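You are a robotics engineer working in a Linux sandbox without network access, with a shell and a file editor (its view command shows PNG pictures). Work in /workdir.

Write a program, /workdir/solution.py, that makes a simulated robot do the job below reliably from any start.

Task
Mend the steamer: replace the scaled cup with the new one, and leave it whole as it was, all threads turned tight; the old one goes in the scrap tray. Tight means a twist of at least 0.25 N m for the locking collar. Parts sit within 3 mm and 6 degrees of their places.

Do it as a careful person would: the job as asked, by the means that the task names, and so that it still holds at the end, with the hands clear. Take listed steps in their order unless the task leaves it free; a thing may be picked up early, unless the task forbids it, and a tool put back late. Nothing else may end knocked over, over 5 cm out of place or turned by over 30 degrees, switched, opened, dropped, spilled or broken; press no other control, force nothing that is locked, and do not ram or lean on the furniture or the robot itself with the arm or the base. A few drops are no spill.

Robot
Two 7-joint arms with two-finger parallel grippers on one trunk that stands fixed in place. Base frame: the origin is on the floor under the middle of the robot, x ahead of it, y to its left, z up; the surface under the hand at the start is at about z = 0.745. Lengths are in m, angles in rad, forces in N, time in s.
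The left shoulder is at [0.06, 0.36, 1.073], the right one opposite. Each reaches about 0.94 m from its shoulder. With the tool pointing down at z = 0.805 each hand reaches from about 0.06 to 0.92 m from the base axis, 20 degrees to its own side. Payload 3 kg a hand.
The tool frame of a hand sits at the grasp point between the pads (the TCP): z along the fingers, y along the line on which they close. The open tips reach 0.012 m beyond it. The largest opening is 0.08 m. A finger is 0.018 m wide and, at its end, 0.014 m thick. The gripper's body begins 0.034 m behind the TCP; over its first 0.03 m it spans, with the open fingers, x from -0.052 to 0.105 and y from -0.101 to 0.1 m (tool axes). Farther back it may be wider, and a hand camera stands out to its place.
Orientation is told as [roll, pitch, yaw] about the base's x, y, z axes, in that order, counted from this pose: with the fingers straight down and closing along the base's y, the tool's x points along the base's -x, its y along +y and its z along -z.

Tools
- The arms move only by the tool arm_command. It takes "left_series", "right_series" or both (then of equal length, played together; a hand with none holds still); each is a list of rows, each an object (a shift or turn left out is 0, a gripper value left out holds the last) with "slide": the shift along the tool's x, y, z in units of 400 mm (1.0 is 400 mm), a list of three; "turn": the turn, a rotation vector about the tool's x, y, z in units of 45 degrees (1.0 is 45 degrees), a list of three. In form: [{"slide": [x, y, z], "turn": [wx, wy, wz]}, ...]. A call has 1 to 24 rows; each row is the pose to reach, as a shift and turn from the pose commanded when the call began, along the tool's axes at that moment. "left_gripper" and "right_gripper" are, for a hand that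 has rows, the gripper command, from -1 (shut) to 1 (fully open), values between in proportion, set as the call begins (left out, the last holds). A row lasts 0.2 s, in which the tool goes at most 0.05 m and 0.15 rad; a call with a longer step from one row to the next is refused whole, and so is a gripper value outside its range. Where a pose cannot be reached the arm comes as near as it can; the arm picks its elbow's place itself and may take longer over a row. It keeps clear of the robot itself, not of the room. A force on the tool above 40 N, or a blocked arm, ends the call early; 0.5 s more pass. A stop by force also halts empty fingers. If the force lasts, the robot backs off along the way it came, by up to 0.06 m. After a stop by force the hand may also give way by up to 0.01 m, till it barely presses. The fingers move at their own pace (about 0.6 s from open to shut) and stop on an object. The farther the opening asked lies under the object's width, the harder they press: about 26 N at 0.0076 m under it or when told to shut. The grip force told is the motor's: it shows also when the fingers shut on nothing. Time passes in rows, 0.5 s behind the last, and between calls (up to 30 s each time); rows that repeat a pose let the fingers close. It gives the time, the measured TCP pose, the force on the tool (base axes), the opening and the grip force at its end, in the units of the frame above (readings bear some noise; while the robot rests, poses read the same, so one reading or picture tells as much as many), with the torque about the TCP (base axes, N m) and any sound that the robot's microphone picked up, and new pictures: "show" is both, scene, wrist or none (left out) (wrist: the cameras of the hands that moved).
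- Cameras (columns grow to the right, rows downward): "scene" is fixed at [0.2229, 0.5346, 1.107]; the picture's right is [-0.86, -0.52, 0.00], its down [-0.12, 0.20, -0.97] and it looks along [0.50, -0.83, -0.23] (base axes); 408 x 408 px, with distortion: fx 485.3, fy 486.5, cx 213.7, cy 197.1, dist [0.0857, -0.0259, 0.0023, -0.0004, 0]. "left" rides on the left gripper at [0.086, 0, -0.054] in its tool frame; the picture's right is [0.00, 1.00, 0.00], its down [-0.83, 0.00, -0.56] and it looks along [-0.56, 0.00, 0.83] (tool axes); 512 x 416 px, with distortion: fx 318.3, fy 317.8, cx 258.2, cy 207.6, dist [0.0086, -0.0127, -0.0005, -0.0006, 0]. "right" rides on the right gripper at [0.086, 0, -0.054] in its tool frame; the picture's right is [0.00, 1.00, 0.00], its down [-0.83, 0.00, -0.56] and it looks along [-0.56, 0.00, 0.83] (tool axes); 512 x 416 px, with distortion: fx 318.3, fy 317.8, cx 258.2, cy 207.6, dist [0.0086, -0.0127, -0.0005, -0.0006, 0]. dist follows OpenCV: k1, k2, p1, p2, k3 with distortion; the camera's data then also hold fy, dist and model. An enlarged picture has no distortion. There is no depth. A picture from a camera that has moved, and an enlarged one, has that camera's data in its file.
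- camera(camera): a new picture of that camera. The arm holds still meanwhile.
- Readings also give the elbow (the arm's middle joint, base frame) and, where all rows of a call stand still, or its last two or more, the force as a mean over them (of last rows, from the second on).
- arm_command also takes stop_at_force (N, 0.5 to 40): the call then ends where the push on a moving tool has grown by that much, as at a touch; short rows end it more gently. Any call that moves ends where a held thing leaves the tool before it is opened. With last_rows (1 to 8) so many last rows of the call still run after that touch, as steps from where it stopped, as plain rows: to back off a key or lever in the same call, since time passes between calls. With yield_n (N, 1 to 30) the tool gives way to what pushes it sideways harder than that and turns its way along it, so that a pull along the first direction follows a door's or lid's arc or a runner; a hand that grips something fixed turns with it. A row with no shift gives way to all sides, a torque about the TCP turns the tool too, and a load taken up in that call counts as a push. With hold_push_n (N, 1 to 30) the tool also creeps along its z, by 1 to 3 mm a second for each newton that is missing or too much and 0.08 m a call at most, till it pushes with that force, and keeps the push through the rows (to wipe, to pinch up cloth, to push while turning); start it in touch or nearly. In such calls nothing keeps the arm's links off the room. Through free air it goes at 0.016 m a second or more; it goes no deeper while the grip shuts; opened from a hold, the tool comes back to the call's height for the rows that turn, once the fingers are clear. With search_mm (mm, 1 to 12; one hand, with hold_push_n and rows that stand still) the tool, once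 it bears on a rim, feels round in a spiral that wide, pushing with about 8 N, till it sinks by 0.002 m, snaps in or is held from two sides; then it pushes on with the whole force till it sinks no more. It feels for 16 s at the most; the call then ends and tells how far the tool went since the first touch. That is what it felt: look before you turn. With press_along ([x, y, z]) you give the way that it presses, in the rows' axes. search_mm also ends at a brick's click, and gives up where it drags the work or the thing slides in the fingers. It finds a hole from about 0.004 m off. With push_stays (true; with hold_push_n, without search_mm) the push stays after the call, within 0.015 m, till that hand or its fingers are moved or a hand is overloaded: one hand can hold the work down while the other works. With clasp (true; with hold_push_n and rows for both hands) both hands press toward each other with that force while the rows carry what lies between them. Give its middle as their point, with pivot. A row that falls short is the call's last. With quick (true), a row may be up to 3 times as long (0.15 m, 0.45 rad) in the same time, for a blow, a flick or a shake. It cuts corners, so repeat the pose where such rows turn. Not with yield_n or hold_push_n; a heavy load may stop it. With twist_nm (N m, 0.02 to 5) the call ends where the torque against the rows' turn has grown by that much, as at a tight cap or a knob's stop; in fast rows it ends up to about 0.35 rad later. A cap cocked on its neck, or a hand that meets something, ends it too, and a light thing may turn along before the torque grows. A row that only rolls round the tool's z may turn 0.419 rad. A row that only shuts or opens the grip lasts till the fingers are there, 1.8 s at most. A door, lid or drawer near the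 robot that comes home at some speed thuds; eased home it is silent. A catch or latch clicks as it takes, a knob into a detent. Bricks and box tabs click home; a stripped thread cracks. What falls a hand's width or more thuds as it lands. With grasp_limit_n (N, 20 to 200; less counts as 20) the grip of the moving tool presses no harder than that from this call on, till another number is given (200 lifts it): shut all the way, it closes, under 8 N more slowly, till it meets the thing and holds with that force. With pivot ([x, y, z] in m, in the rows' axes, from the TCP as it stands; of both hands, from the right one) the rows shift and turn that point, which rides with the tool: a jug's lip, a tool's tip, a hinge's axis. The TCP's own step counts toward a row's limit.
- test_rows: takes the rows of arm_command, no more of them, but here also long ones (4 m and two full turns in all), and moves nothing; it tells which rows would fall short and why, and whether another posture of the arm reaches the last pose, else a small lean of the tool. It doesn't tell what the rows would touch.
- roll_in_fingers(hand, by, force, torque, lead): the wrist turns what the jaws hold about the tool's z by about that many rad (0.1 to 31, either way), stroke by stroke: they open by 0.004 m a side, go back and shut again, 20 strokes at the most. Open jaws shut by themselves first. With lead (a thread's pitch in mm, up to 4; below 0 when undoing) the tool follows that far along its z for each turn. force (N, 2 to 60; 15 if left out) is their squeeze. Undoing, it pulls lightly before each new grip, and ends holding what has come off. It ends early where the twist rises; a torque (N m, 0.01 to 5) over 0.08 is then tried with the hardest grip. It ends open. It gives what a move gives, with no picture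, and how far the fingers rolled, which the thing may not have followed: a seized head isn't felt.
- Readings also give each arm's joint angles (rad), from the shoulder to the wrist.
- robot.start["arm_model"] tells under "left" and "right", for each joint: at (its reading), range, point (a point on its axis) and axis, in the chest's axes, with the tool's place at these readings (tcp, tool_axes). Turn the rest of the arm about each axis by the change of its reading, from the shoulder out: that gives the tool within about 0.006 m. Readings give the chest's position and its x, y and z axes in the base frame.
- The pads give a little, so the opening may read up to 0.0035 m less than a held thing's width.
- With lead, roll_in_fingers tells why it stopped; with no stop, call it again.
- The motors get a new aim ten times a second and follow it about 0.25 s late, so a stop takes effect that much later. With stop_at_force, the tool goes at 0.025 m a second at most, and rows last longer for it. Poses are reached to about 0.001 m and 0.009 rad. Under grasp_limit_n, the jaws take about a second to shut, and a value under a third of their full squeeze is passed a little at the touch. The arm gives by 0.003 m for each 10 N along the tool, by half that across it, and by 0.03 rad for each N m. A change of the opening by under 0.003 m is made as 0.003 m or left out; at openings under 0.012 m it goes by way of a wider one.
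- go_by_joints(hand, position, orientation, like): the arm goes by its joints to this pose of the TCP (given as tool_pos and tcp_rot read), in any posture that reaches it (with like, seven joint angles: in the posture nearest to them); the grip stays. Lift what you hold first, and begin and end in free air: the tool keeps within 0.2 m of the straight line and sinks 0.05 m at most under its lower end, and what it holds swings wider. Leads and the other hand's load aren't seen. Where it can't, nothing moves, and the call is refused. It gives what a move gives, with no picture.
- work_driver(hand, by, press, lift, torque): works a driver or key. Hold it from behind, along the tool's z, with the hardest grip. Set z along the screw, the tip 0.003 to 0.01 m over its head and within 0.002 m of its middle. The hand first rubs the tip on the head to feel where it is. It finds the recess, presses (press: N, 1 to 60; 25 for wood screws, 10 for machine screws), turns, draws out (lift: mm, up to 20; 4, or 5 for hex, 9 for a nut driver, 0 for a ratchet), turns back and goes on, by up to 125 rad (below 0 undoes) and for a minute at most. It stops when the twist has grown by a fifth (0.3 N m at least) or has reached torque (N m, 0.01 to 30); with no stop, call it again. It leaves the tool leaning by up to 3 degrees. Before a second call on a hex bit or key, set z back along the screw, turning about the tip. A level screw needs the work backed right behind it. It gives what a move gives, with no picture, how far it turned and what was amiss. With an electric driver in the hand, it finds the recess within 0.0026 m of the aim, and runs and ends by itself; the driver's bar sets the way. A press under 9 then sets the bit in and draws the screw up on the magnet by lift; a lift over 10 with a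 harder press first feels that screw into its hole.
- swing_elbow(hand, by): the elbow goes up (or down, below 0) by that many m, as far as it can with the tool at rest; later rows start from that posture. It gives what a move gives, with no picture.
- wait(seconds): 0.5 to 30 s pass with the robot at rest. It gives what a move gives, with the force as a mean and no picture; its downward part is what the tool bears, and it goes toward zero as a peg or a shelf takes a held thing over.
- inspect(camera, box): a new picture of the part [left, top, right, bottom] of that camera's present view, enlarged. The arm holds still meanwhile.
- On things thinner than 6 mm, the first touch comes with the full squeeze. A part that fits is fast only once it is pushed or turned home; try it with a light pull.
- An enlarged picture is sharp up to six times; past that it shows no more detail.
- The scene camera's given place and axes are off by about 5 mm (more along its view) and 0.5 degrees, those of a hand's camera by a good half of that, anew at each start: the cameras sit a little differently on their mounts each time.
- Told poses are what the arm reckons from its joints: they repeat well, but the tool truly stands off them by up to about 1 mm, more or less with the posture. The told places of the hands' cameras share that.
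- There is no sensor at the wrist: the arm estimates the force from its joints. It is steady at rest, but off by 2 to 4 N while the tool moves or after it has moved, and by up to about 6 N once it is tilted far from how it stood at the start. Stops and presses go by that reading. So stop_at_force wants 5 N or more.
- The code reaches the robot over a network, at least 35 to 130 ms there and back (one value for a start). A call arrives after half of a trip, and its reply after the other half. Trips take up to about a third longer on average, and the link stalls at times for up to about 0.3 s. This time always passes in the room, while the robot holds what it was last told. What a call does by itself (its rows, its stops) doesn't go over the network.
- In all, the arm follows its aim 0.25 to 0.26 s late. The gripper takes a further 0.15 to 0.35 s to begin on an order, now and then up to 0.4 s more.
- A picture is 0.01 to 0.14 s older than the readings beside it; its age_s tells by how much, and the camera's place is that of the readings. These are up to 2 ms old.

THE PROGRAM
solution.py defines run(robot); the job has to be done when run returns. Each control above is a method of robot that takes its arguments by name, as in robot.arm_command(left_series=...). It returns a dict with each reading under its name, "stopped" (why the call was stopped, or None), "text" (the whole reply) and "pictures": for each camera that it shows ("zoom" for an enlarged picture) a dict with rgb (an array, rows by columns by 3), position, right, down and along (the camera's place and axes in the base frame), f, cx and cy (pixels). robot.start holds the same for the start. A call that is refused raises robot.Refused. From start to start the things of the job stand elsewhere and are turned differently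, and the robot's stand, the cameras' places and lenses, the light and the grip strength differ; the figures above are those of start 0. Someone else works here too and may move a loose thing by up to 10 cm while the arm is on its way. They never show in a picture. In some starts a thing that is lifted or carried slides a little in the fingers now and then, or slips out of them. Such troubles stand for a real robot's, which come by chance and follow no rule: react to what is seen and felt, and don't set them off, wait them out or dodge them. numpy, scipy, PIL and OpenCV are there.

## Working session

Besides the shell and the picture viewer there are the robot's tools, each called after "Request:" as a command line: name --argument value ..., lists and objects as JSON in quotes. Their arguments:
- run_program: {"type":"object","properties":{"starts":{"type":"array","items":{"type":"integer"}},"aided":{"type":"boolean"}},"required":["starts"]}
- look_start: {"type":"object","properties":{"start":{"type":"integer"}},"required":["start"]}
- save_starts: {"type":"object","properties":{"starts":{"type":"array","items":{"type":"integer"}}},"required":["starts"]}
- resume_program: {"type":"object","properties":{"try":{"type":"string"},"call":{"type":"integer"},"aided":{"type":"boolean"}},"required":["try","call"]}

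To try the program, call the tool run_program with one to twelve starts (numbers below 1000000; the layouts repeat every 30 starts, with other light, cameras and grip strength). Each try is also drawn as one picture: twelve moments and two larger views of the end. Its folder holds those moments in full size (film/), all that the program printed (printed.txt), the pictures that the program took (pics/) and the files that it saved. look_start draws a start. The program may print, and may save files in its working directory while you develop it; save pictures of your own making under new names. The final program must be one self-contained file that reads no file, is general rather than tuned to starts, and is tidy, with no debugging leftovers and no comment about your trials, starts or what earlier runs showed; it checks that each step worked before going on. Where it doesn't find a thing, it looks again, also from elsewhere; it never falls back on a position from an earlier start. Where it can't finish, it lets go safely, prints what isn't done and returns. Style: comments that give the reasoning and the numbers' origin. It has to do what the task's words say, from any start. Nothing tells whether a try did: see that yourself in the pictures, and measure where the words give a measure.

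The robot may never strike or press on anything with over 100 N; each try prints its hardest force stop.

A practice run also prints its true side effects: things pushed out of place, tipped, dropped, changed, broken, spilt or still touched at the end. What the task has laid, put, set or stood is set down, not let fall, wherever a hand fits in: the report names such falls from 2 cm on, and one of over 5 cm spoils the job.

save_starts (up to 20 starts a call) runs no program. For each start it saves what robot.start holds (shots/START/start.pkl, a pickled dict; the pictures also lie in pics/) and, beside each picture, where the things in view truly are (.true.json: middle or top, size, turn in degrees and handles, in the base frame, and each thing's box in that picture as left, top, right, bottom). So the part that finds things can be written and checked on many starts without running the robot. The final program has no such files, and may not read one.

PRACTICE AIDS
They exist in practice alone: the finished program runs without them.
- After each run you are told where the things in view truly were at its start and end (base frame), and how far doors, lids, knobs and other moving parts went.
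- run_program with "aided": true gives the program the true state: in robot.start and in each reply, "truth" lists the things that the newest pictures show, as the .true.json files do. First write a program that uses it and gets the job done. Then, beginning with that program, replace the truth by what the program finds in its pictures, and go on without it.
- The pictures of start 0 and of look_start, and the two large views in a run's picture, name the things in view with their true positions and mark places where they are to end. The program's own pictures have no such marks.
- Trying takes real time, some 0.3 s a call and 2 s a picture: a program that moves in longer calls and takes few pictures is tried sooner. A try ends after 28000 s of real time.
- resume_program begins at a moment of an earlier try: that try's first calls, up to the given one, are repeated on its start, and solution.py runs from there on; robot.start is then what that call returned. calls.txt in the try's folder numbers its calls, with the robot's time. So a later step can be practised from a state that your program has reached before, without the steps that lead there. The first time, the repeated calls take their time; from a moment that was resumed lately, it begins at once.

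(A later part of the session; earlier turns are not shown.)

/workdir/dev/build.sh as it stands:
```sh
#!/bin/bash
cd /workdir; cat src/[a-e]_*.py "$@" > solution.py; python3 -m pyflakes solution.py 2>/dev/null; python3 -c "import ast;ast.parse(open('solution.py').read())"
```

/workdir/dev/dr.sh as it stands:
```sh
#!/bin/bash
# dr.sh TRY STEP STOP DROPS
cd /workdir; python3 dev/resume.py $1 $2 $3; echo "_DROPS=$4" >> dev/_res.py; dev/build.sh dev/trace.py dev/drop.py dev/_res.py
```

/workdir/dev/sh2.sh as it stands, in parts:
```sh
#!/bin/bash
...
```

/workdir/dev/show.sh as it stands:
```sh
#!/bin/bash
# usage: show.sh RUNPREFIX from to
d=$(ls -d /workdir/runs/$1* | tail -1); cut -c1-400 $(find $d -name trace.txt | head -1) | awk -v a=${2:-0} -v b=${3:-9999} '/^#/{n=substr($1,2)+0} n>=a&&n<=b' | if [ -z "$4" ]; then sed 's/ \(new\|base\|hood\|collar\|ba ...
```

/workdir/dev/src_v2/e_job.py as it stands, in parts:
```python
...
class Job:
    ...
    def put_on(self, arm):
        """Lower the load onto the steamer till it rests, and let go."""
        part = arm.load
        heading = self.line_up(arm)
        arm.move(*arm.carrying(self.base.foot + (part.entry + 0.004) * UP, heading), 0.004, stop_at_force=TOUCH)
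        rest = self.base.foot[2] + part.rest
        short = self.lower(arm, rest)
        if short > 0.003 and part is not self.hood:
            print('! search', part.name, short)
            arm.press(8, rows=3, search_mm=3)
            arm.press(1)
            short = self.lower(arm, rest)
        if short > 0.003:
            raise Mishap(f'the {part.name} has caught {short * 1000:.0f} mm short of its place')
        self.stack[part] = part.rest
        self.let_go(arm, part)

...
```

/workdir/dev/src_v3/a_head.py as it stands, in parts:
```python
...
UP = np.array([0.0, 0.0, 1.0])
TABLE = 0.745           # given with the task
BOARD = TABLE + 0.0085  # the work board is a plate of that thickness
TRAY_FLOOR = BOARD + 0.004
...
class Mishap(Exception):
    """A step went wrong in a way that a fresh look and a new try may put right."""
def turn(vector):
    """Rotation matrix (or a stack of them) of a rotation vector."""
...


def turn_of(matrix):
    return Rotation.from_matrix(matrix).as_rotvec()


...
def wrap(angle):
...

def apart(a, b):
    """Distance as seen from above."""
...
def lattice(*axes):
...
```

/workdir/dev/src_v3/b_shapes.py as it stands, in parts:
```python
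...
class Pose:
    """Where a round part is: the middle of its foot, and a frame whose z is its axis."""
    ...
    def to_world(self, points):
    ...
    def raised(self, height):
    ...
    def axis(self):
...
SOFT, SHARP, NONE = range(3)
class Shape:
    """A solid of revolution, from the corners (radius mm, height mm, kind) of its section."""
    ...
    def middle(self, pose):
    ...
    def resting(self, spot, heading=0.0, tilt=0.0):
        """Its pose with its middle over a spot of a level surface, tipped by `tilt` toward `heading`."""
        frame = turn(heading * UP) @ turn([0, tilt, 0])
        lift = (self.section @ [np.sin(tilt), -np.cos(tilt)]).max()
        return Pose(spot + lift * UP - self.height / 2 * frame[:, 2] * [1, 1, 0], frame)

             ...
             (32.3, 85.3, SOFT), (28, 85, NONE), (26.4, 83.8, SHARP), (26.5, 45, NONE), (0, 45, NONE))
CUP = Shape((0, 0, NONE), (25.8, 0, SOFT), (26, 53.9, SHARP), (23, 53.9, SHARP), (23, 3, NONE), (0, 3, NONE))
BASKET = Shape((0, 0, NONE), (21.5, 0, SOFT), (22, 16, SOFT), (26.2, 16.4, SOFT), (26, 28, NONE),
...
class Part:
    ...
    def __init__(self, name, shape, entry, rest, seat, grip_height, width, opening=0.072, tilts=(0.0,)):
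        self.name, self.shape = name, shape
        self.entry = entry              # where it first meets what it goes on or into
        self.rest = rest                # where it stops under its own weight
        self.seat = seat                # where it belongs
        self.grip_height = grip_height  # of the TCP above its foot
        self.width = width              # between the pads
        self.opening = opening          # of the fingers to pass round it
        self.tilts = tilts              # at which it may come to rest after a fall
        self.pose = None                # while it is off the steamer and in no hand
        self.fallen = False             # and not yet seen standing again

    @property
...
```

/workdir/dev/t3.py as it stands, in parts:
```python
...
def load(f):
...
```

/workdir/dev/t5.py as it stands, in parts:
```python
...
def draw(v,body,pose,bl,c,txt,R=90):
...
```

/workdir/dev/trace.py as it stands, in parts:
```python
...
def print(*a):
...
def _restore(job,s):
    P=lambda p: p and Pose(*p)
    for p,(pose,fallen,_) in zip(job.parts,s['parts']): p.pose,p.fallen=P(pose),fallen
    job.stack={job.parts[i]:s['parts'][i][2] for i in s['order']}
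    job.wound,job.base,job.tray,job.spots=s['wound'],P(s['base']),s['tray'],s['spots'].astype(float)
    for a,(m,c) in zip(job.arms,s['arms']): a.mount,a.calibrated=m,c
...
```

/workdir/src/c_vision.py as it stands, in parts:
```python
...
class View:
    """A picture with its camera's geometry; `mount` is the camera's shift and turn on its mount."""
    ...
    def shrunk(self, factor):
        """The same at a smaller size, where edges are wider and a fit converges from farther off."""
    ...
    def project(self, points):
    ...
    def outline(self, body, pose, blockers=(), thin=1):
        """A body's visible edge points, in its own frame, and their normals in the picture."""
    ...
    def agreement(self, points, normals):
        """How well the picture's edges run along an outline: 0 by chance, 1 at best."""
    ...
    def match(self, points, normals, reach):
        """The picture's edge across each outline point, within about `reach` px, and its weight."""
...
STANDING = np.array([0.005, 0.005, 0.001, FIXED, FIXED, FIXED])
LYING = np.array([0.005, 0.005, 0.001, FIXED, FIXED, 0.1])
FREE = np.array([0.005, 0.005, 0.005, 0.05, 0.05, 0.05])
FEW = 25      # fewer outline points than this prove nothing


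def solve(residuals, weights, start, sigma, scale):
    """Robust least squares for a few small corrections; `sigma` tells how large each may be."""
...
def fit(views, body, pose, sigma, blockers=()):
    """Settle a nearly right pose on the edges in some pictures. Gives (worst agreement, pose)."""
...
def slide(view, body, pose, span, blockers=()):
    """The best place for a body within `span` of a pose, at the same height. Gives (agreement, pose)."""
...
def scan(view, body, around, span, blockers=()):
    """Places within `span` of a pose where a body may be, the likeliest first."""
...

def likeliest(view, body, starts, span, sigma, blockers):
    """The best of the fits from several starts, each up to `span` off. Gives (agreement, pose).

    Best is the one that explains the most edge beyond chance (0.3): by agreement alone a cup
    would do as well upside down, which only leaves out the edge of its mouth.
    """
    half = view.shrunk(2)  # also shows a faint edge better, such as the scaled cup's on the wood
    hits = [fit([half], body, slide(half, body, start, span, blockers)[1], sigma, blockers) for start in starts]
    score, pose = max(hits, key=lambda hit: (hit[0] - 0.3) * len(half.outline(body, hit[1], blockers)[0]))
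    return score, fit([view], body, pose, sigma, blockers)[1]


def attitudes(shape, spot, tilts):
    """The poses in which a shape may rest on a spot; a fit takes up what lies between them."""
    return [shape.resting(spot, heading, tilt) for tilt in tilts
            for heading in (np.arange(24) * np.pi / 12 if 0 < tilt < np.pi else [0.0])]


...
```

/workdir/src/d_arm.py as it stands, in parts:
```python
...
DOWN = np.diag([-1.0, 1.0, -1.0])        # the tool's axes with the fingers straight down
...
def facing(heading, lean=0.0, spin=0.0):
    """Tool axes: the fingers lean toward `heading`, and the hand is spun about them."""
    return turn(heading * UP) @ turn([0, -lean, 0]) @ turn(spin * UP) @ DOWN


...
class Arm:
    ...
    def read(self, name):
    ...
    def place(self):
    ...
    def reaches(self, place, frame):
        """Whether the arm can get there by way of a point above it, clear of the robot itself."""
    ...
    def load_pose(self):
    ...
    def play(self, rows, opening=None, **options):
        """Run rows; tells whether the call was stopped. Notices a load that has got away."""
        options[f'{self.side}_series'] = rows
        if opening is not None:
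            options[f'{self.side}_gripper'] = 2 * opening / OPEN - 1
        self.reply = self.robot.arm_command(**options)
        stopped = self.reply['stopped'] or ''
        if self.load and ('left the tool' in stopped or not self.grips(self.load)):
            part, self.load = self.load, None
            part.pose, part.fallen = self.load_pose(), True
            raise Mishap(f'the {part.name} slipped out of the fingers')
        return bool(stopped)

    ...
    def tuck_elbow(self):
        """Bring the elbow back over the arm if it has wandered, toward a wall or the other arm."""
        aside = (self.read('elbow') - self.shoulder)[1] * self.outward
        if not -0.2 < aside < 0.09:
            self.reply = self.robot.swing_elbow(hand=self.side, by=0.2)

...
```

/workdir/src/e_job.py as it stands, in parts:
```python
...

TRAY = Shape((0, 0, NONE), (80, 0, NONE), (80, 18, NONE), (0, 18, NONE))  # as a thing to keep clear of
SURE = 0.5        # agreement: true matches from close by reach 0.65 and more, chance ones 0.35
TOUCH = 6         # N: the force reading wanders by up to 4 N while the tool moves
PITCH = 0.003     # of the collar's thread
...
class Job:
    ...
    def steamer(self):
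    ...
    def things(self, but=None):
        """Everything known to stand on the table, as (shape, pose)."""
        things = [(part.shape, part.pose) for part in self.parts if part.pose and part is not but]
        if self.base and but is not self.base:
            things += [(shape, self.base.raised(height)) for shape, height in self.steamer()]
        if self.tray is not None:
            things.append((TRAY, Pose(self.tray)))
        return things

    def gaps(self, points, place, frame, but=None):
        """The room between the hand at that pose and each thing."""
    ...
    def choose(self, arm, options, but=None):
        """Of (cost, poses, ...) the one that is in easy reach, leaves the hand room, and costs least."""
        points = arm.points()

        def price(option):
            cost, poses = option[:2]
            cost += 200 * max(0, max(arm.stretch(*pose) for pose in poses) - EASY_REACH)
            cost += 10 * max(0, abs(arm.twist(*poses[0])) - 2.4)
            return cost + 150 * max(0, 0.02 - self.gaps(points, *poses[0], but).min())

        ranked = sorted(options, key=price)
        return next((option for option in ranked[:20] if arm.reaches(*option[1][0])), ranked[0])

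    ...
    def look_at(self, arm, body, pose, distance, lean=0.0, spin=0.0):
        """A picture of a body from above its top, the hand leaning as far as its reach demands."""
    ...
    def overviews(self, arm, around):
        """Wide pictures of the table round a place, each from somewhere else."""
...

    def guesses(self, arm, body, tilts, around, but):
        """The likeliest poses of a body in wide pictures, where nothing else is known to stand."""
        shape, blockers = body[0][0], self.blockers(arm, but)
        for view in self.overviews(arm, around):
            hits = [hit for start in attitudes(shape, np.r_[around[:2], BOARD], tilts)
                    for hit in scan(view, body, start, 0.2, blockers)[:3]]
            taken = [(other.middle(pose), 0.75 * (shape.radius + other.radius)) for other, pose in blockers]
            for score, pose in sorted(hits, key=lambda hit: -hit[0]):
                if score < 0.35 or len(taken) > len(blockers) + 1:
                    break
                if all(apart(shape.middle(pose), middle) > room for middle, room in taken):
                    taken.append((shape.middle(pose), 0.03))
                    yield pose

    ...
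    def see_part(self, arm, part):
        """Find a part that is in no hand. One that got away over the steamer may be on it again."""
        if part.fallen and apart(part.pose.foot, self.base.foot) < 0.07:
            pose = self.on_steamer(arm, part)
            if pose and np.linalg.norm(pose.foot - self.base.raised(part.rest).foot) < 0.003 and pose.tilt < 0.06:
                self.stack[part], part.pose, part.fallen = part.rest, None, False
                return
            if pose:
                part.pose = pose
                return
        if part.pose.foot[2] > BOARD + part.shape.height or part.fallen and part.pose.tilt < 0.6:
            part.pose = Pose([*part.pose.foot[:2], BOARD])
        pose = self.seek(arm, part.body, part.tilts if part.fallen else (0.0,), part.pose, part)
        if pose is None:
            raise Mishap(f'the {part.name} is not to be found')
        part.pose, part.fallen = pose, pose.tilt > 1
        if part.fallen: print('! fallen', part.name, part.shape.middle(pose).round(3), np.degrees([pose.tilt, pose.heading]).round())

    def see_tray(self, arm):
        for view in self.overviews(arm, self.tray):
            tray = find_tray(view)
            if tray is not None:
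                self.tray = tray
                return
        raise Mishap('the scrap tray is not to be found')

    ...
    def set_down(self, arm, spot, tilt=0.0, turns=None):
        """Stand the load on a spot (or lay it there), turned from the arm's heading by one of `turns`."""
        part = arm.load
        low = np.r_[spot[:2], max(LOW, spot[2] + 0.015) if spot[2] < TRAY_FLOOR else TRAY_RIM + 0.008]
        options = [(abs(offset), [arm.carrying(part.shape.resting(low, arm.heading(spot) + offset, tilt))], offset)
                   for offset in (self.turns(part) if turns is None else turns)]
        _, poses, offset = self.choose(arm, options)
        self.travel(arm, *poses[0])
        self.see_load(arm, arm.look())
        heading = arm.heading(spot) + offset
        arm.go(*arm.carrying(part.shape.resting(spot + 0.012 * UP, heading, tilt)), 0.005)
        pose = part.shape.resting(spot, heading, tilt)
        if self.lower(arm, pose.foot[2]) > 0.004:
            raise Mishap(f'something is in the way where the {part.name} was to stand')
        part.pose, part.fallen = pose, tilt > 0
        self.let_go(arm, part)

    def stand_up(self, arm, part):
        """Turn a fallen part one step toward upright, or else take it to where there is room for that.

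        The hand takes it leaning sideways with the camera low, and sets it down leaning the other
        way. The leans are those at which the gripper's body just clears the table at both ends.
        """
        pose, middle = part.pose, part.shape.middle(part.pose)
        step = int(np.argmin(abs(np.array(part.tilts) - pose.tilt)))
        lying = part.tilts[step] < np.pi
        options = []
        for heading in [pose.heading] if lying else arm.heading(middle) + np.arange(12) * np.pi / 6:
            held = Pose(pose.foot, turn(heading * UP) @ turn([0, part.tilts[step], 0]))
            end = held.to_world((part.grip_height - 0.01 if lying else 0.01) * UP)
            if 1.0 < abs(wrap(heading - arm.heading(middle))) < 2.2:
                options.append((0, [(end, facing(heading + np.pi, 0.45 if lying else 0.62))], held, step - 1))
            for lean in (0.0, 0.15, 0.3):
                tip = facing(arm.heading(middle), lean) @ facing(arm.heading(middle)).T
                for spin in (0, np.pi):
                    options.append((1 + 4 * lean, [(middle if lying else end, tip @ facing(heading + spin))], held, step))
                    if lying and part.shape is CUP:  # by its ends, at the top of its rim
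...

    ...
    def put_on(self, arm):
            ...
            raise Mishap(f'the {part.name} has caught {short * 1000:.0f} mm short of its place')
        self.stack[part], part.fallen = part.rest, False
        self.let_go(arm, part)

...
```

```bash
cd /workdir; dev/sh2.sh 039 33 72 sca,base | cut -c1-200; echo ...; dev/sh2.sh 039 106 113 sca | cut -c1-170; echo ...;  dev/sh2.sh 039 149 166 new,base | cut -c1-170
```

```text
#33 pic right overviews<see_tray<scrap sca=[0.659 -0.126 0.781]180y49 
       find_tray [ 0.625      -0.26125004  0.7575    ]
#34 217.2 r _move2<go<travel [0.6956 0.0230 0.9514] [-0.01 0.00 -0.78] F [0 -1 -1] w 0.0715 q[0.4 0.7 0.2 1.3 -0.1 1.1 1.4]
#35 218.1 r _move2<go<travel [0.6965 0.0242 0.9551] [0.00 0.00 -0.78] F [1 0 -1] w 0.0715 q[0.4 0.7 0.2 1.3 -0.1 1.1 1.4]
#36 pic right look_at<on_steamer<see_part sca=[0.659 -0.126 0.781]180y49 base=[0.711 0.010 0.796]y-90 
#37 223.2 r _move2<go<travel [0.7155 -0.0085 0.9545] [0.00 0.00 1.82] F [0 -1 -1] w 0.0715 q[0.1 0.8 0.6 1.3 -0.4 1.2 -1.1]
#38 pic right look_at<on_steamer<see_part sca=[0.659 -0.126 0.781]180y49 base=[0.711 0.010 0.796]y-90 
      118 fits, best fit 0.53 [0.7115 0.0105 0.7965]
! on_steamer scaled cup 0.38 [ 1.5  0.8 -0.8] 2.6
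#39 231.0 r _move2<go<travel [0.6972 -0.0239 0.8873] [0.00 0.00 0.49] F [0 -1 -1] w 0.0715 q[0.2 0.8 0.3 1.5 -0.3 1.0 0.1]
#40 pic right look_at<close_look<seek sca=[0.659 -0.126 0.781]180y49 base=[0.711 0.010 0.796]y-90 
      53 fits, best fit 0.66 [0.7161 -0.0504 0.7796]
#41 234.5 r _move2<go<travel [0.7208 -0.0245 0.8803] [0.00 0.00 1.73] F [1 0 -1] w 0.0715 q[0.1 0.9 0.5 1.3 -0.5 1.0 -1.0]
#42 pic right look_at<close_look<seek sca=[0.659 -0.126 0.781]180y49 base=[0.711 0.010 0.796]y-90 
      53 fits, best fit 0.69 [0.7334 -0.0458 0.7711]
! fallen scaled cup [ 0.737 -0.017  0.779] [ 90. -24.]
#44 240.2 r _move2<go<travel [0.7379 -0.0121 0.8443] [0.04 -0.01 -0.42] F [-3 1 19] w 0.0718 q[0.4 0.9 0.1 1.2 -0.1 0.9 0.9]
#45 241.1 r _move2<go<travel [0.7343 -0.0174 0.8271] [-0.02 0.01 -0.42] F [-5 2 11] w 0.0715 q[0.4 1.0 0.1 1.2 -0.1 1.0 1.0]
#46 242.1 r _move2<go<travel [0.7359 -0.0179 0.8272] [-0.02 0.01 -0.42] F [-4 3 5] w 0.0715 q[0.4 1.0 0.1 1.2 -0.1 1.0 1.0]
MISHAP the right arm cannot get to [ 0.74 -0.02  0.83]
#47 243.6 l back_off<run<run [0.3401 0.3798 1.1437] [0.01 0.00 -0.00] F [-1 2 -0] w 0.0718 q[0.1 -0.9 -0.1 2.6 -0.1 1.4 0.0]
#48 244.4 r set_fingers<back_off<run [0.7361 -0.0180 0.8272] [-0.02 0.01 -0.42] F [-4 3 5] w 0.0718 q[0.4 1.0 0.1 1.2 -0.1 1.0 1.0]
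#49 246.1 r _move2<back_off<run [0.7390 -0.0208 0.8650] [-0.02 0.01 -0.43] F [0 -1 -0] w 0.0715 q[0.4 0.9 0.1 1.2 -0.1 1.1 1.0]
#50 249.1 r _move2<go<travel [0.5040 -0.2615 1.1193] [-0.00 -0.00 0.00] F [0 -2 1] w 0.0715 q[0.1 -0.3 0.1 2.3 0.0 1.2 0.2]
#51 pic right overviews<see_tray<scrap sca=[0.659 -0.126 0.781]180y49 
       find_tray [ 0.62625    -0.26250004  0.7575    ]
#52 252.5 r _move2<go<travel [0.6970 0.0243 0.9555] [0.00 0.00 -0.78] F [1 0 -1] w 0.0715 q[0.4 0.7 0.2 1.3 -0.1 1.1 1.4]
#53 pic right look_at<on_steamer<see_part sca=[0.659 -0.126 0.781]180y49 base=[0.741 0.026 0.796]y-121 
#54 258.4 r _move2<go<travel [0.7157 -0.0087 0.9540] [-0.00 0.00 1.82] F [-0 -1 0] w 0.0715 q[0.1 0.8 0.6 1.3 -0.5 1.2 -1.1]
#55 pic right look_at<on_steamer<see_part sca=[0.659 -0.126 0.781]180y49 base=[0.741 0.026 0.796]y-121 
      118 fits, best fit 0.21 [0.7237 0.0259 0.8349]
! on_steamer scaled cup 0.18 [14.8 15.5 36.2] 33.6
#56 267.2 r _move2<go<travel [0.7314 -0.0140 0.8884] [0.00 0.01 -0.41] F [2 0 -0] w 0.0715 q[0.3 0.9 0.2 1.2 -0.2 1.1 1.0]
#57 pic right look_at<close_look<seek sca=[0.659 -0.126 0.781]180y49 base=[0.741 0.026 0.796]y-121 
      53 fits, best fit 0.18 [0.7577 -0.0006 0.7535]
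#58 270.2 r _move2<go<travel [0.5924 -0.0056 1.1203] [-0.00 -0.00 0.00] F [1 0 0] w 0.0715 q[0.3 0.3 0.4 1.6 -0.1 1.3 0.6]
#59 pic right overviews<guesses<seek sca=[0.659 -0.126 0.781]180y49 base=[0.741 0.026 0.796]y-121 
#60 282.9 r _move2<go<travel [0.6541 -0.1273 0.8916] [0.00 0.01 0.37] F [0 0 1] w 0.0715 q[0.1 0.5 0.3 1.9 -0.2 0.8 0.1]
#61 pic right look_at<close_look<seek sca=[0.659 -0.126 0.781]180y49 base=[0.741 0.026 0.796]y-121
      53 fits, best fit 0.93 [0.6578 -0.1254 0.8065]
! fallen scaled cup [ 0.658 -0.125  0.779] [180.  -1.]
#63 288.9 r _move2<go<travel [0.6803 -0.1434 0.8368] [-0.01 -0.62 2.48] F [1 2 1] w 0.0715 q[-0.4 1.1 0.9 1.4 -0.3 1.3 -2.1]
#64 289.7 r set_fingers<approach<stand_up [0.6804 -0.1435 0.8369] [-0.01 -0.62 2.48] F [1 2 1] w 0.0715 q[-0.4 1.1 0.9 1.4 -0.3 1.3 -2.1]
#65 pic right approach<stand_up<find_upright sca=[0.659 -0.126 0.781]180y49 base=[0.741 0.026 0.796]y-121
      1 fits, best fit 0.79 [0.6583 -0.1250 0.8068]
#66 292.6 r _move2<approach<stand_up [0.6585 -0.1249 0.7964] [0.00 -0.62 2.47] F [1 0 1] w 0.0715 q[-0.4 1.1 0.9 1.4 -0.3 1.2 -2.1]
#67 294.2 r set_fingers<shut_on<stand_up [0.6585 -0.1250 0.7966] [0.00 -0.62 2.46] F [1 0 0] w 0.0515 q[-0.4 1.1 0.9 1.5 -0.3 1.2 -2.0]
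#68 295.8 r _move2<go<stand_up [0.6580 -0.1249 0.8218] [0.00 -0.62 2.46] F [1 0 -0] w 0.0515 q[-0.4 1.1 0.9 1.5 -0.3 1.2 -2.0]
#70 297.2 r _move2<go<travel [0.6580 -0.1251 0.8493] [0.00 -0.62 2.46] F [0 1 0] w 0.0515 q[-0.4 1.1 0.9 1.5 -0.3 1.3 -2.0]
#71 301.1 r _move2<go<travel [0.4737 0.1868 0.8512] [-0.02 0.95 2.77] F [1 0 -0] w 0.0515 q[0.8 0.8 0.5 1.7 -1.5 1.3 -0.8]
#72 302.2 r tuck_elbow<travel<set_down [0.4738 0.1866 0.8514] [-0.01 0.95 2.77] F [-1 1 -1] w 0.0515 q[0.9 0.8 0.3 1.7 -1.4 1.2 -0.8] right hand out of reach, approached as far as the arm can: row 1
...
#106 349.1 r _move2<go<travel [0.4464 0.1967 0.8272] [0.02 1.13 2.80] F [1 2 -1] w 0.0723 q[1.0 0.9 0.2 1.6 -1.4 1.4 -0.7]
#107 353.6 r _move2<go<travel [0.4874 0.1780 0.8792] [-0.00 0.00 0.90] F [1 2 0] w 0.0723 q[0.5 0.7 0.5 1.6 -0.4 0.9 0.2]
#108 pic right look_at<close_look<seek sca=[0.490 0.180 0.772]180y-107 
      3 fits, best fit 0.60 [0.4898 0.1809 0.7447]
#110 355.1 r _move2<go<travel [0.4900 0.1802 0.8266] [-0.00 0.00 0.90] F [-0 1 0] w 0.0723 q[0.5 0.8 0.4 1.6 -0.4 0.8 0.2]
#111 355.9 r set_fingers<approach<grasp [0.4901 0.1801 0.8267] [-0.00 0.00 0.90] F [0 1 0] w 0.0723 q[0.5 0.8 0.4 1.6 -0.4 0.8 0.2]
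#112 pic right approach<grasp<fetch sca=[0.490 0.180 0.772]180y-107 
      1 fits, best fit 0.40 [0.4894 0.1802 0.7458]
MISHAP the scaled cup is no longer where it was
#113 357.5 l back_off<run<run [0.3405 0.3798 1.1439] [0.01 0.00 -0.00] F [0 2 0] w 0.0718 q[0.1 -0.9 -0.1 2.6 -0.1 1.4 0.0]
...
#149 408.4 l _move2<go<travel [0.7133 0.1305 0.9033] [0.00 0.01 -0.34] F [-1 1 -0] w 0.0515 q[0.3 0.6 0.0 1.6 -0.0 0.9 0.0]
! drop at 0.045
#150 410.0 l _move2<go<travel [0.7110 0.0534 0.9062] [0.00 0.01 -0.34] F [-2 2 1] w 0.0515 q[0.4 0.7 0.1 1.5 -0.0 1.0 0.1]
#151 411.1 l set_fingers<_move2<go [0.7111 0.0536 0.9062] [0.00 0.01 -0.34] F [-2 2 1] w 0.0663 q[0.4 0.7 0.1 1.5 -0.0 1.0 0.1]
MISHAP the new cup slipped out of the fingers
#152 412.7 l back_off<run<run [0.7111 0.0536 0.9062] [0.00 0.01 -0.34] F [-2 2 1] w 0.0663 q[0.4 0.7 0.1 1.5 -0.0 1.0 0.1]
#153 413.8 l set_fingers<back_off<run [0.7111 0.0536 0.9062] [0.00 0.01 -0.34] F [-2 2 1] w 0.0723 q[0.4 0.7 0.1 1.5 -0.0 1.0 0.1]
#154 415.6 l _move2<back_off<run [0.7116 0.0534 0.9463] [0.00 0.01 -0.34] F [-2 1 -1] w 0.0723 q[0.4 0.7 0.1 1.4 -0.0 1.1 0.1]
#155 418.8 l _move2<go<travel [0.7139 0.0301 0.9545] [0.00 -0.00 -1.80] F [-1 2 1] w 0.0723 q[0.2 0.7 0.3 1.4 -0.2 1.1 -1.2]
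#156 pic left look_at<on_steamer<see_part new=[0.639 0.006 0.780]90y-100 base=[0.741 0.026 0.796]y-121 
#157 423.8 l _move2<go<travel [0.6979 -0.0043 0.9541] [-0.00 -0.00 0.81] F [-0 2 0] w 0.0723 q[0.6 0.7 -0.1 1.3 0.1 1.1 1.3]
#158 pic left look_at<on_steamer<see_part new=[0.639 0.006 0.780]90y-100 base=[0.741 0.026 0.796]y-121 
      118 fits, best fit 0.20 [0.7130 0.0252 0.8368]
! on_steamer new cup 0.12 [-15.3 -15.6  38.2] 34.8
#159 431.9 l _move2<go<travel [0.7071 0.0551 0.8869] [0.00 0.00 -0.44] F [-1 2 0] w 0.0723 q[0.4 0.7 0.1 1.5 -0.1 0.9 0.0]
#160 pic left look_at<close_look<seek new=[0.639 0.006 0.780]90y-100 base=[0.741 0.026 0.796]y-121 
      53 fits, best fit 0.68 [0.7310 0.0346 0.7795]
! fallen new cup [0.732 0.063 0.78 ] [180.   0.]
#162 437.5 l _move2<go<travel [0.7440 0.0901 0.8578] [-0.01 -0.62 -1.98] F [-1 1 1] w 0.0723 q[-0.2 1.1 0.7 1.3 0.0 1.1 -1.8]
#163 438.5 l _move2<go<travel [0.7442 0.0896 0.8382] [0.01 -0.61 -1.99] F [-2 3 4] w 0.0723 q[-0.2 1.1 0.7 1.3 0.0 1.0 -1.8]
#164 439.2 l set_fingers<approach<stand_up [0.7442 0.0895 0.8383] [0.01 -0.61 -1.99] F [-2 3 4] w 0.0723 q[-0.2 1.1 0.7 1.3 0.0 1.0 -1.8]
#165 pic left approach<stand_up<find_upright new=[0.639 0.006 0.780]90y-100 base=[0.741 0.026 0.796]y-121 
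      1 fits, best fit 0.09 [0.7328 0.0641 0.8074]
MISHAP the new cup is no longer where it was
#166 440.9 l back_off<run<run [0.7442 0.0895 0.8382] [0.01 -0.61 -1.99] F [-2 3 4] w 0.0723 q[-0.2 1.1 0.7 1.3 0.0 1.0 -1.8]
```

View /workdir/runs/039_start9/film.png

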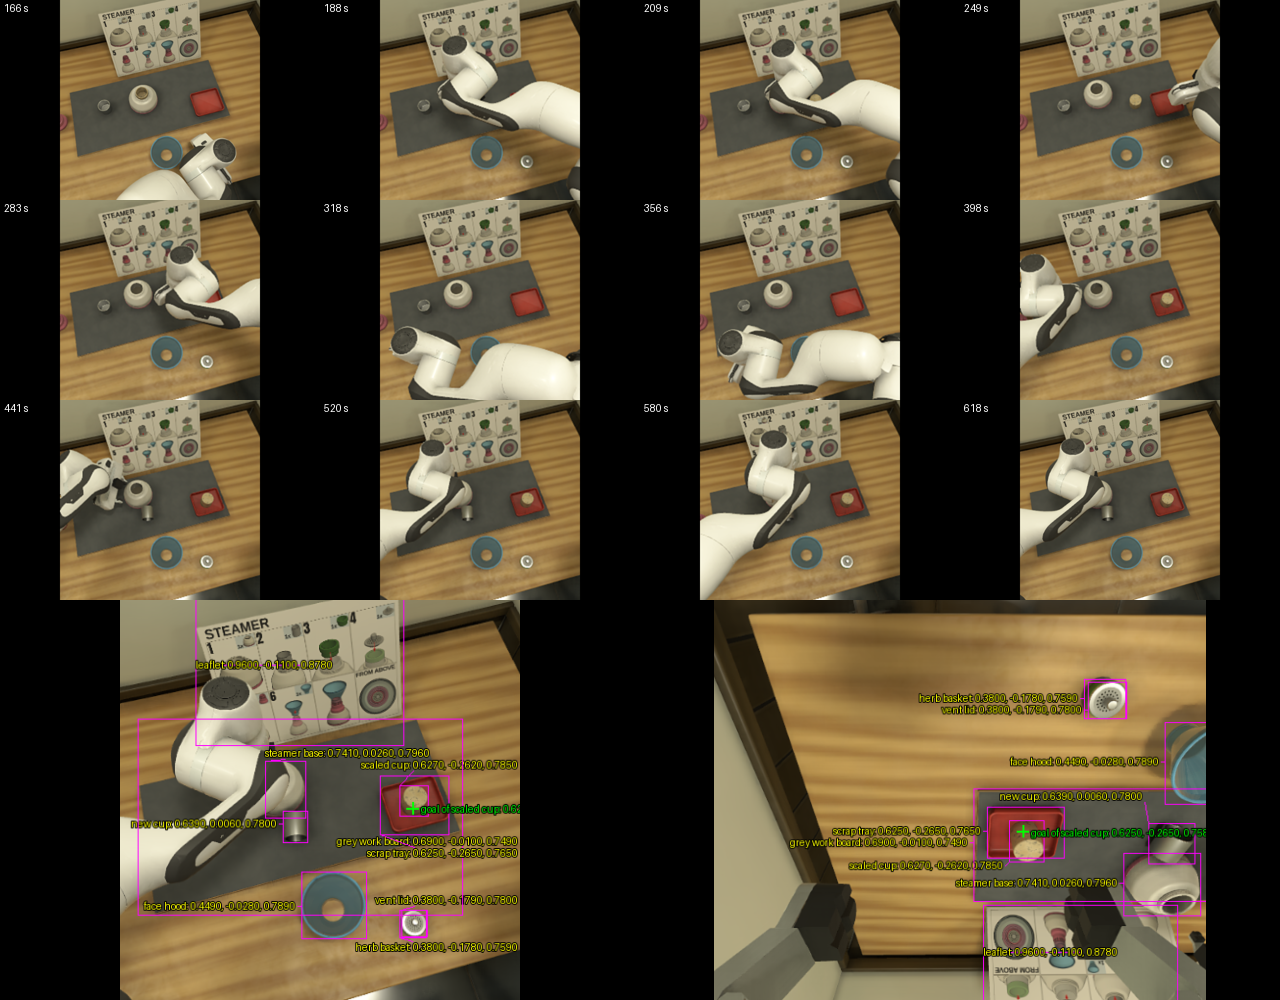

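```bash
cd /workdir; grep -E "pic .*close_look" runs/039_start9/trace.txt | sed -E 's/(collar|hood|basket|tray)=\S+ \S+ \S+ ?//g' | cut -c1-160 | head -14; python3 - <<'E'
import glob,json,re
d='/workdir/runs/039_start9/'
pics=sorted(glob.glob(d+'pics/*.png')); L=[l for l in open(d+'trace.txt') if re.match(r'#\d+ pic',l)]
print(len(pics),len(L))
for p,l in zip(pics[-len(L):],L):
    if 'close_look' in l: print(p.split('/')[-1],l.split()[0],end='; ')
E
```

```text
#4 pic right look_at<close_look<seek new=[0.714 0.179 0.781]y0 sca=[0.711 0.010 0.826]y-90 base=[0.711 0.010 0.796]y-90 
#18 pic right look_at<close_look<seek new=[0.714 0.179 0.781]y0 sca=[0.711 0.010 0.826]y-90 base=[0.711 0.010 0.796]y-90 
#40 pic right look_at<close_look<seek new=[0.714 0.179 0.781]y0 sca=[0.659 -0.126 0.781]180y49 base=[0.711 0.010 0.796]y-90 
#42 pic right look_at<close_look<seek new=[0.714 0.179 0.781]y0 sca=[0.659 -0.126 0.781]180y49 base=[0.711 0.010 0.796]y-90 
#57 pic right look_at<close_look<seek new=[0.714 0.179 0.781]y0 sca=[0.659 -0.126 0.781]180y49 base=[0.741 0.026 0.796]y-121 
#61 pic right look_at<close_look<seek new=[0.714 0.179 0.781]y0 sca=[0.659 -0.126 0.781]180y49 base=[0.741 0.026 0.796]y-121
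#83 pic right look_at<close_look<seek new=[0.714 0.179 0.781]y0 sca=[0.491 0.183 0.771]90y70 base=[0.741 0.026 0.796]y-121
#85 pic right look_at<close_look<seek new=[0.714 0.179 0.781]y0 sca=[0.491 0.183 0.771]90y70 base=[0.741 0.026 0.796]y-121
#108 pic right look_at<close_look<seek new=[0.714 0.179 0.781]y0 sca=[0.490 0.180 0.772]180y-107 base=[0.741 0.026 0.796]y-121
#121 pic right look_at<close_look<seek new=[0.714 0.179 0.781]y0 sca=[0.490 0.180 0.772]180y-107 base=[0.741 0.026 0.796]y-121
#140 pic left look_at<close_look<seek new=[0.714 0.179 0.781]y0 sca=[0.627 -0.262 0.785]180y-149 base=[0.741 0.026 0.796]y-121
#160 pic left look_at<close_look<seek new=[0.639 0.006 0.780]90y-100 sca=[0.627 -0.262 0.785]180y-149 base=[0.741 0.026 0.796]y-121 
#174 pic left look_at<close_look<seek new=[0.639 0.006 0.780]90y-100 sca=[0.627 -0.262 0.785]180y-149 base=[0.741 0.026 0.796]y-121 
#176 pic left look_at<close_look<seek new=[0.639 0.006 0.780]90y-100 sca=[0.627 -0.262 0.785]180y-149 base=[0.741 0.026 0.796]y-121 
68 68
130_right.png #4; 145_right.png #18; 170_right.png #40; 172_right.png #42; 190_right.png #57; 195_right.png #61; 219_right.png #83; 221_right.png #85; 245_right.png #108; 259_right.png #121; 280_left.png #140; 301_left.png #160; 316_left.png #174; 318_left.png #176; 332_left.png #189; 347_left.png #203; 349_left.png #205; 359_left.png #214; 361_left.png #216; 371_left.png #225; 373_left.png #227; 383_left.png #236; 385_left.png #238; 395_left.png #247; 397_left.png #249; 
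```

```bash
cd /workdir; sed -i 's/CUP = Shape((0, 0, NONE), (25.8, 0, SOFT)/CUP = Shape((0, 0, NONE), (25.8, 0, SHARP)/' src/b_shapes.py; dev/build.sh; cat > /tmp/b.py <<'E'
import sys; sys.path.insert(0,'/workdir/dev')
from t5 import *
body=[(S.CUP,0.)]; T,B=S.TABLE,S.BOARD
ims=[]
for run,n,mid,h,t in (('039_start9','219_right',(0.491,0.183,T),-20,90),('039_start9','221_right',(0.491,0.183,T),-20,90),('039_start9','245_right',(0.49,0.18,T),0,180),('039_start9','195_right',(0.659,-0.126,B),0,180),
    ('035_start15','155_right',(0.725,-0.186,B),-106,90),('035_start15','175_right',(0.536,0.18,T),-60,90),('035_start15','182_right',(0.536,0.18,T),-60,90),('039_start9','280_left',(0.714,0.179,B),0,0),('039_start9','316_left',(0.639,0.006,B),-10,90),('039_start9','347_left',(0.639,0.006,B),-10,90)):
    v=S.View(load(f'/workdir/runs/{run}/pics/{n}'),np.zeros(6)); hv=v.shrunk(2); out=[]
    for hh,tt in ((h,t),(h+180,180-t)):
        st=S.CUP.resting(np.array(mid),np.radians(hh),np.radians(tt))
        s2,p=S.fit([hv],body,S.slide(hv,body,st,0.01)[1],S.LYING); s1,p=S.fit([v],body,p,S.LYING)
        pts,nr=v.outline(body,p); inner=abs(np.hypot(pts[:,0],pts[:,1])-0.023)<1e-4
        out.append('half %.2f ev %3.0f full %.2f ev %3.0f inner %.2f'%(s2,(s2-.3)*len(pts),s1,(s1-.3)*len(pts),v.agreement(p.to_world(pts[inner]),nr[inner]) if inner.any() else 0))
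    print(n,' | '.join(out))
    ims.append(cv2.resize(draw(v,body,None,(),v.project(S.CUP.middle(p)).astype(int),n,80),(240,240)))
cv2.imwrite('dev/m.png',np.vstack([np.hstack(ims[:5]),np.hstack(ims[5:])])[...,::-1])
E
python3 /tmp/b.py
```

```text
219_right half 0.57 ev  45 full 0.55 ev  43 inner 0.00 | half 0.53 ev  49 full 0.44 ev  31 inner 0.27
221_right half 0.59 ev  48 full 0.55 ev  43 inner 0.00 | half 0.52 ev  48 full 0.45 ev  32 inner 0.26
245_right half 0.67 ev  66 full 0.66 ev  64 inner 0.00 | half 0.57 ev  55 full 0.47 ev  36 inner 0.36
195_right half 0.87 ev  98 full 0.83 ev  91 inner 0.00 | half 0.73 ev  84 full 0.58 ev  55 inner 0.03
155_right half 0.85 ev 114 full 0.81 ev 107 inner 0.68 | half 0.88 ev  98 full 0.87 ev  96 inner 0.00
175_right half 0.62 ev  66 full 0.58 ev  59 inner 0.69 | half 0.54 ev  39 full 0.53 ev  38 inner 0.00
182_right half 0.62 ev  68 full 0.58 ev  59 inner 0.69 | half 0.55 ev  41 full 0.55 ev  41 inner 0.00
280_left half 0.72 ev  86 full 0.73 ev  89 inner 0.94 | half 0.63 ev  59 full 0.59 ev  51 inner 0.00
316_left half 0.85 ev  37 full 0.78 ev  32 inner 0.00 | half 0.86 ev  35 full 0.77 ev  29 inner 0.00
347_left half 0.87 ev  33 full 0.82 ev  31 inner 0.00 | half 0.87 ev  34 full 0.78 ev  28 inner 0.00
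```

View /workdir/dev/m.png

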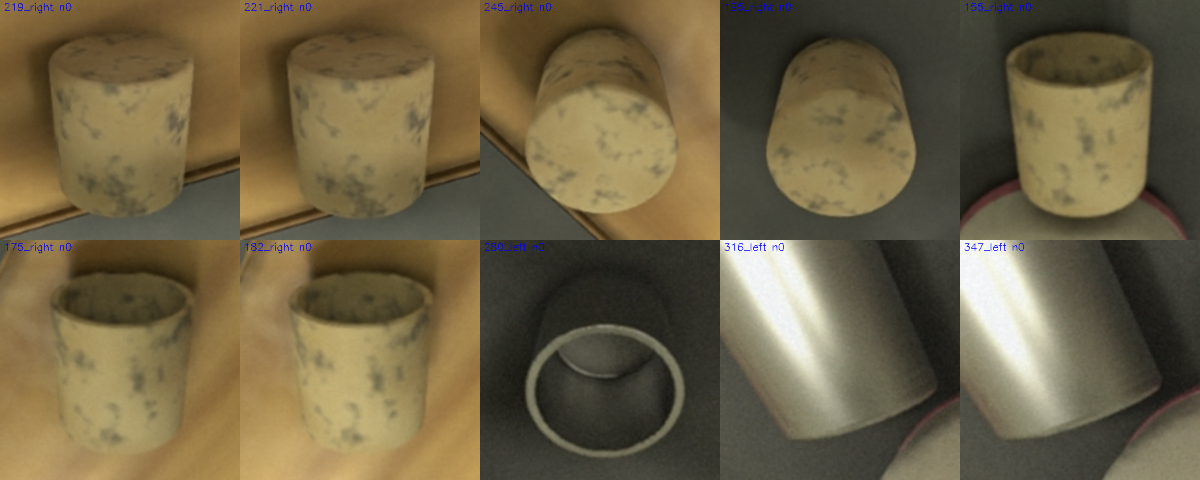

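```bash
cd /workdir; python3 - <<'E'
p='src/a_head.py'; s=open(p).read()
s=s.replace('''def turn_of(matrix):''','''def tipped(heading, tilt):
    """Axes whose z is tipped from the vertical by `tilt`, toward `heading`."""
    return turn(heading * UP) @ turn([0, tilt, 0])


def turn_of(matrix):''')
open(p,'w').write(s)
p='src/b_shapes.py'; s=open(p).read()
s=s.replace("frame = turn(heading * UP) @ turn([0, tilt, 0])","frame = tipped(heading, tilt)")
s=s.replace("        self.fallen = False             # and not yet seen standing again\n","        self.fallen = False             # at some time, so it need not be upright\n        self.lost = False               # not seen since its fall\n")
open(p,'w').write(s)
p='src/d_arm.py'; s=open(p).read()
s=s.replace("part.pose, part.fallen = self.load_pose(), True","part.pose, part.fallen, part.lost = self.load_pose(), True, True")
s=s.replace("return turn(heading * UP) @ turn([0, -lean, 0]) @ turn(spin * UP) @ DOWN","return tipped(heading, -lean) @ turn(spin * UP) @ DOWN")
s=s.replace('''        aside = (self.read('elbow') - self.shoulder)[1] * self.outward
        if not -0.2 < aside < 0.09:
''','''        aside = (self.read('elbow') - self.shoulder)[1] * self.outward
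        if aside > 0.09 or abs(self.read('joint angles')[2]) > 1.2:
''')
open(p,'w').write(s)
p='src/c_vision.py'; s=open(p).read()
a=s.index("def likeliest("); b=s.index("def attitudes(")
s=s[:a]+'''def vacant(shape, pose, things):
    """Whether a shape can be there, beside the things that rest on the table."""
    return all(apart(shape.middle(pose), other.middle(where)) > 0.8 * (shape.radius + other.radius)
               for other, where in things if other.middle(where)[2] < BOARD + 0.05)


def likeliest(view, body, starts, blockers):
    """The best sure fit from several starts on the table, each up to 20 mm off, or None.

    Best is the one that explains the most edge beyond chance: by agreement alone a cup would
    do as well upside down, which only leaves out the edge of its mouth.
    """
    half = view.shrunk(2)  # shows a faint edge better, such as the scaled cup's on the wood
    hits = [fit([half], body, slide(half, body, start, 0.02, blockers)[1], LYING, blockers) for start in starts]
    hits = [fit([view], body, pose, LYING, blockers) for score, pose in hits
            if score > SURE and vacant(body[0][0], pose, blockers)]
    evidence = [(score - CHANCE) * len(view.outline(body, pose, blockers)[0]) for score, pose in hits]
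    return hits[np.argmax(evidence)][1] if hits and max(evidence) > FEW else None


'''+s[b:]
s=s.replace("FEW = 25      # fewer outline points than this prove nothing\n","FEW = 25      # fewer outline points than this prove nothing\nCHANCE = 0.3  # the agreement that the best of many wrong fits reaches\nSURE = 0.5    # right ones, from close by, reach 0.6 and more\n")
open(p,'w').write(s)
p='src/e_job.py'; s=open(p).read()
s=s.replace("SURE = 0.5        # agreement: true matches from close by reach 0.65 and more, chance ones 0.35\n","")
s=s.replace("TRAY = Shape((0, 0, NONE), (80, 0, NONE), (80, 18, NONE), (0, 18, NONE))  # as a thing to keep clear of","TRAY = Shape(*[(r, z, NONE) for r, z in ((52, 0), (82, 0), (82, 18), (52, 18), (52, 0))])  # a ring that holds its walls")
s=s.replace("for part in self.parts if part.pose and part is not but]","for part in self.parts if part.pose and not part.lost and part is not but]")
a=s.index("    def guesses("); b=s.index("    def see_tray(")
s=s[:a]+'''    def guesses(self, arm, body, tilts, last, but):
        """Where a body was last, and then its likeliest poses in wide pictures, farther and farther round."""
        yield last
        shape, blockers = body[0][0], self.blockers(arm, but)
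        for span, view in zip((0.2, 0.2, 0.32, 0.4), self.overviews(arm, last.foot)):
            hits = [hit for start in attitudes(shape, np.r_[last.foot[:2], BOARD], tilts)
                    for hit in scan(view, body, start, span, blockers)[:4]]
            tried = []
            for score, pose in sorted(hits, key=lambda hit: -hit[0]):
                if score > CHANCE + 0.05 and len(tried) < 2 and vacant(shape, pose, blockers + tried):
                    tried.append((shape, pose))
                    yield pose

    def close_look(self, arm, body, tilts, guess, but):
        """The exact pose of a body if it rests within 20 mm of the guess, or None."""
        shape = body[0][0]
        middle = shape.middle(guess)
        # Only a look along a lying part tells its mouth from its foot.
        spin = wrap(2 * (guess.heading - arm.heading(middle))) / 2 if 1 < guess.tilt < 2 else 0.0
        view = self.look_at(arm, body, guess, 0.16 + shape.radius, spin=spin)
        levels = [TRAY_FLOOR] if apart(middle, self.tray) < 0.05 else [BOARD, TABLE]
        starts = [start for level in levels for start in attitudes(shape, np.r_[middle[:2], level], tilts)]
        return likeliest(view, body, starts, self.blockers(arm, but))

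    def see_steamer(self, arm):
        for guess in self.guesses(arm, self.steamer(), (0.0,), self.base, self.base):
            pose = self.close_look(arm, self.steamer(), (0.0,), guess, self.base)
            if pose:
                self.base = pose
                return
        raise Mishap('the steamer is not to be found as it should be')

    def steamer_in(self, arm, view):
        """Whether a picture shows the steamer standing where it was; notes its exact place."""
        body, blockers = self.steamer(), self.blockers(arm, self.base)
        score, pose = fit([view], body, slide(view, body, self.base, 0.012, blockers)[1], STANDING, blockers)
        if score > SURE:
            self.base = pose
        return score > SURE

    def perched(self, arm, part, spot, tilts, upright=()):
        """The pose of a part that rests askew on an edge at that spot (or in an `upright` pose), or None.

        From one side the steamer's own rings would pass for a part's rim, so it has to fit from two.
        """
        views = [self.look_at(arm, part.body, Pose(spot), 0.2, spin=spin) for spin in (-1.3, 1.3)]
        coarse, blockers = [view.shrunk(3) for view in views], self.blockers(arm, part)
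        starts = [slide(coarse[0], part.body, part.shape.resting(spot, heading, tilt), 0.02, blockers)[1]
                  for heading, tilt in lattice(np.arange(12) * np.pi / 6, tilts)]
        poses = [fit(coarse, part.body, start, FREE, blockers)[1] for start in starts + list(upright)]
        score, pose = max((fit(views, part.body, pose, FREE, blockers) for pose in poses), key=lambda hit: hit[0])
        print('! perched', part.name, round(score, 2), part.shape.middle(pose).round(3), np.degrees(pose.tilt).round(1))
        return Pose(pose.foot, tipped(np.arctan2(*pose.axis[1::-1]), pose.tilt)) if score > SURE else None

    def see_part(self, arm, part):
        """Find a part that is in no hand. One that got away over the steamer may be on it again."""
        pose, last = None, part.pose
        if apart(last.foot, self.base.foot) < 0.09:
            self.see_steamer(arm)
            sunk = [self.base.raised(height) for height in np.arange(part.rest, part.entry + 0.003, 0.004)]
            pose = self.perched(arm, part, self.base.raised(part.entry - 0.008).foot, (0.15, 0.3, 0.5, 0.7), sunk)
            if pose and np.linalg.norm(pose.foot - sunk[0].foot) < 0.003 and pose.tilt < 0.06:
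                self.stack[part], part.pose, part.lost = part.rest, None, False
                return
        if part.lost:
            last = part.shape.resting(np.r_[last.foot[:2], BOARD])
        tilts = part.tilts if part.fallen else (0.0,)
        for guess in () if pose else self.guesses(arm, part.body, tilts, last, part):
            pose = self.close_look(arm, part.body, tilts, guess, part)
            if pose and 1 < pose.tilt < 2:
                pose = self.close_look(arm, part.body, tilts, pose, part)
            spot = np.r_[part.shape.middle(guess)[:2], BOARD + 0.003]
            if not pose and part.fallen and vacant(part.shape, guess, self.blockers(arm, part)):
                pose = self.perched(arm, part, spot, (0.2, 0.45, 1.2, 1.95))
            if pose:
                break
        if pose is None:
            raise Mishap(f'the {part.name} is not to be found')
        part.pose, part.lost = pose, False
        if part.fallen: print('! fallen', part.name, part.shape.middle(pose).round(3), np.degrees([pose.tilt, pose.heading]).round())

'''+s[b:]
s=s.replace("part.pose, part.fallen = pose, tilt > 0","part.pose = pose")
s=s.replace("self.stack[part], part.fallen = part.rest, False","self.stack[part] = part.rest")
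s=s.replace("held = Pose(pose.foot, turn(heading * UP) @ turn([0, part.tilts[step], 0]))","held = Pose(pose.foot, tipped(heading, pose.tilt))")
s=s.replace('''        ranked = sorted(options, key=price)
        return next((option for option in ranked[:20] if arm.reaches(*option[1][0])), ranked[0])''','''        for option in sorted(options, key=price)[:20]:
            if self.gaps(points, *option[1][0], but).min() > 0.003 and arm.reaches(*option[1][0]):
                return option
        raise Mishap(f'there is no room for the {arm.side} hand')''')
open(p,'w').write(s)
E
sed -i 's/p.pose,p.fallen=P(pose),fallen/p.pose,p.fallen=P(pose),fallen; p.lost=bool(fallen and pose and pose[0][2]>0.81)/' dev/trace.py
dev/dr.sh 034_start9 4 5 "[('scaled cup',0.035),('new cup',0.045)]"
```

```text
/workdir/runs/034_start9 call 100 scrap the scaled cup
```

Request:
resume_program --try "034_start9" --call 100 --aided true

```text
start 9: the program ran to its end; ended at 619 s after 233 calls; force stops 0; side effects: none; picture: runs/040_start9/film.png
truly, at the start (base frame, m): new cup middle [0.714, 0.179, 0.781], turned 0.0 degrees; vent lid middle [0.71, 0.01, 0.872], turned -90.0 degrees; locking collar middle [0.71, 0.01, 0.866], turned -90.0 degrees; face hood middle [0.71, 0.01, 0.935], turned -90.0 degrees; scrap top [0.625, -0.265, 0.758], turned -90.0 degrees; scrap tray middle [0.625, -0.265, 0.765], turned -90.0 degrees; steamer base middle [0.71, 0.01, 0.796], turned -90.0 degrees
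truly, at the end (base frame, m): new cup middle [0.716, 0.103, 0.78], turned 3.0 degrees; herb basket middle [0.38, -0.178, 0.759], turned -133.0 degrees; vent lid middle [0.38, -0.179, 0.78], turned -132.0 degrees; locking collar middle [0.709, 0.39, 0.781], turned 26.0 degrees; face hood middle [0.449, -0.028, 0.789], turned -108.0 degrees; scaled cup middle [0.625, -0.262, 0.785], turned 29.0 degrees; scrap top [0.625, -0.265, 0.758], turned -90.0 degrees; leaflet middle [0.96, -0.11, 0.878], turned -90.0 degrees; steamer base middle [0.711, 0.01, 0.796], turned -90.0 degrees; grey work board middle [0.69, -0.01, 0.749], turned -90.0 degrees; scrap tray middle [0.625, -0.265, 0.765], turned -90.0 degrees
[26] ! drop at 0.035
[28] MISHAP the scaled cup slipped out of the fingers
[40] ! perched scaled cup 0.39 [0.71  0.013 0.822] 4.6
[46] ! fallen scaled cup [ 0.657 -0.128  0.779] [180.  -3.]
[69] ! fallen scaled cup [0.487 0.182 0.771] [ 90. -20.]
[89] ! fallen scaled cup [0.49  0.181 0.77 ] [0. 4.]
[117] ! drop at 0.045
[119] MISHAP the new cup slipped out of the fingers
[128] ! perched new cup 0.6 [0.712 0.01  0.812] 1.9
[128] ! fallen new cup [0.712 0.01  0.812] [   2. -146.]
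[128] MISHAP there is no room for the left hand
[137] ! perched new cup 0.54 [0.713 0.01  0.817] 5.8
[137] ! fallen new cup [0.713 0.01  0.817] [   6. -140.]
[137] MISHAP there is no room for the left hand
[146] ! perched new cup 0.56 [0.713 0.009 0.816] 5.9
[146] ! fallen new cup [0.713 0.009 0.816] [  6. 111.]
[146] MISHAP there is no room for the left hand
[155] ! perched new cup 0.53 [0.712 0.01  0.817] 5.9
[155] ! fallen new cup [0.712 0.01  0.817] [   6. -137.]
[155] MISHAP there is no room for the left hand
[164] ! perched new cup 0.56 [0.713 0.01  0.817] 6.1
[164] ! fallen new cup [0.713 0.01  0.817] [   6. -152.]
[168] MISHAP the new cup is no longer where it was
[177] ! perched new cup 0.36 [0.711 0.009 0.831] 2.1
[188] MISHAP the left arm cannot get to [ 0.83 -0.02  0.89]
[197] ! perched new cup 0.62 [0.712 0.009 0.812] 1.5
[197] ! fallen new cup [0.712 0.009 0.812] [   1. -151.]
[197] MISHAP there is no room for the left hand
[206] ! perched new cup 0.36 [0.711 0.009 0.831] 2.6
[217] ! perched new cup 0.24 [0.713 0.097 0.787] 105.7
[223] ! perched new cup 0.13 [0.573 0.166 0.775] 82.1
[233] MISHAP the left arm cannot get to [ 0.82 -0.06  0.88]
[233] Not done: put on the new cup
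```

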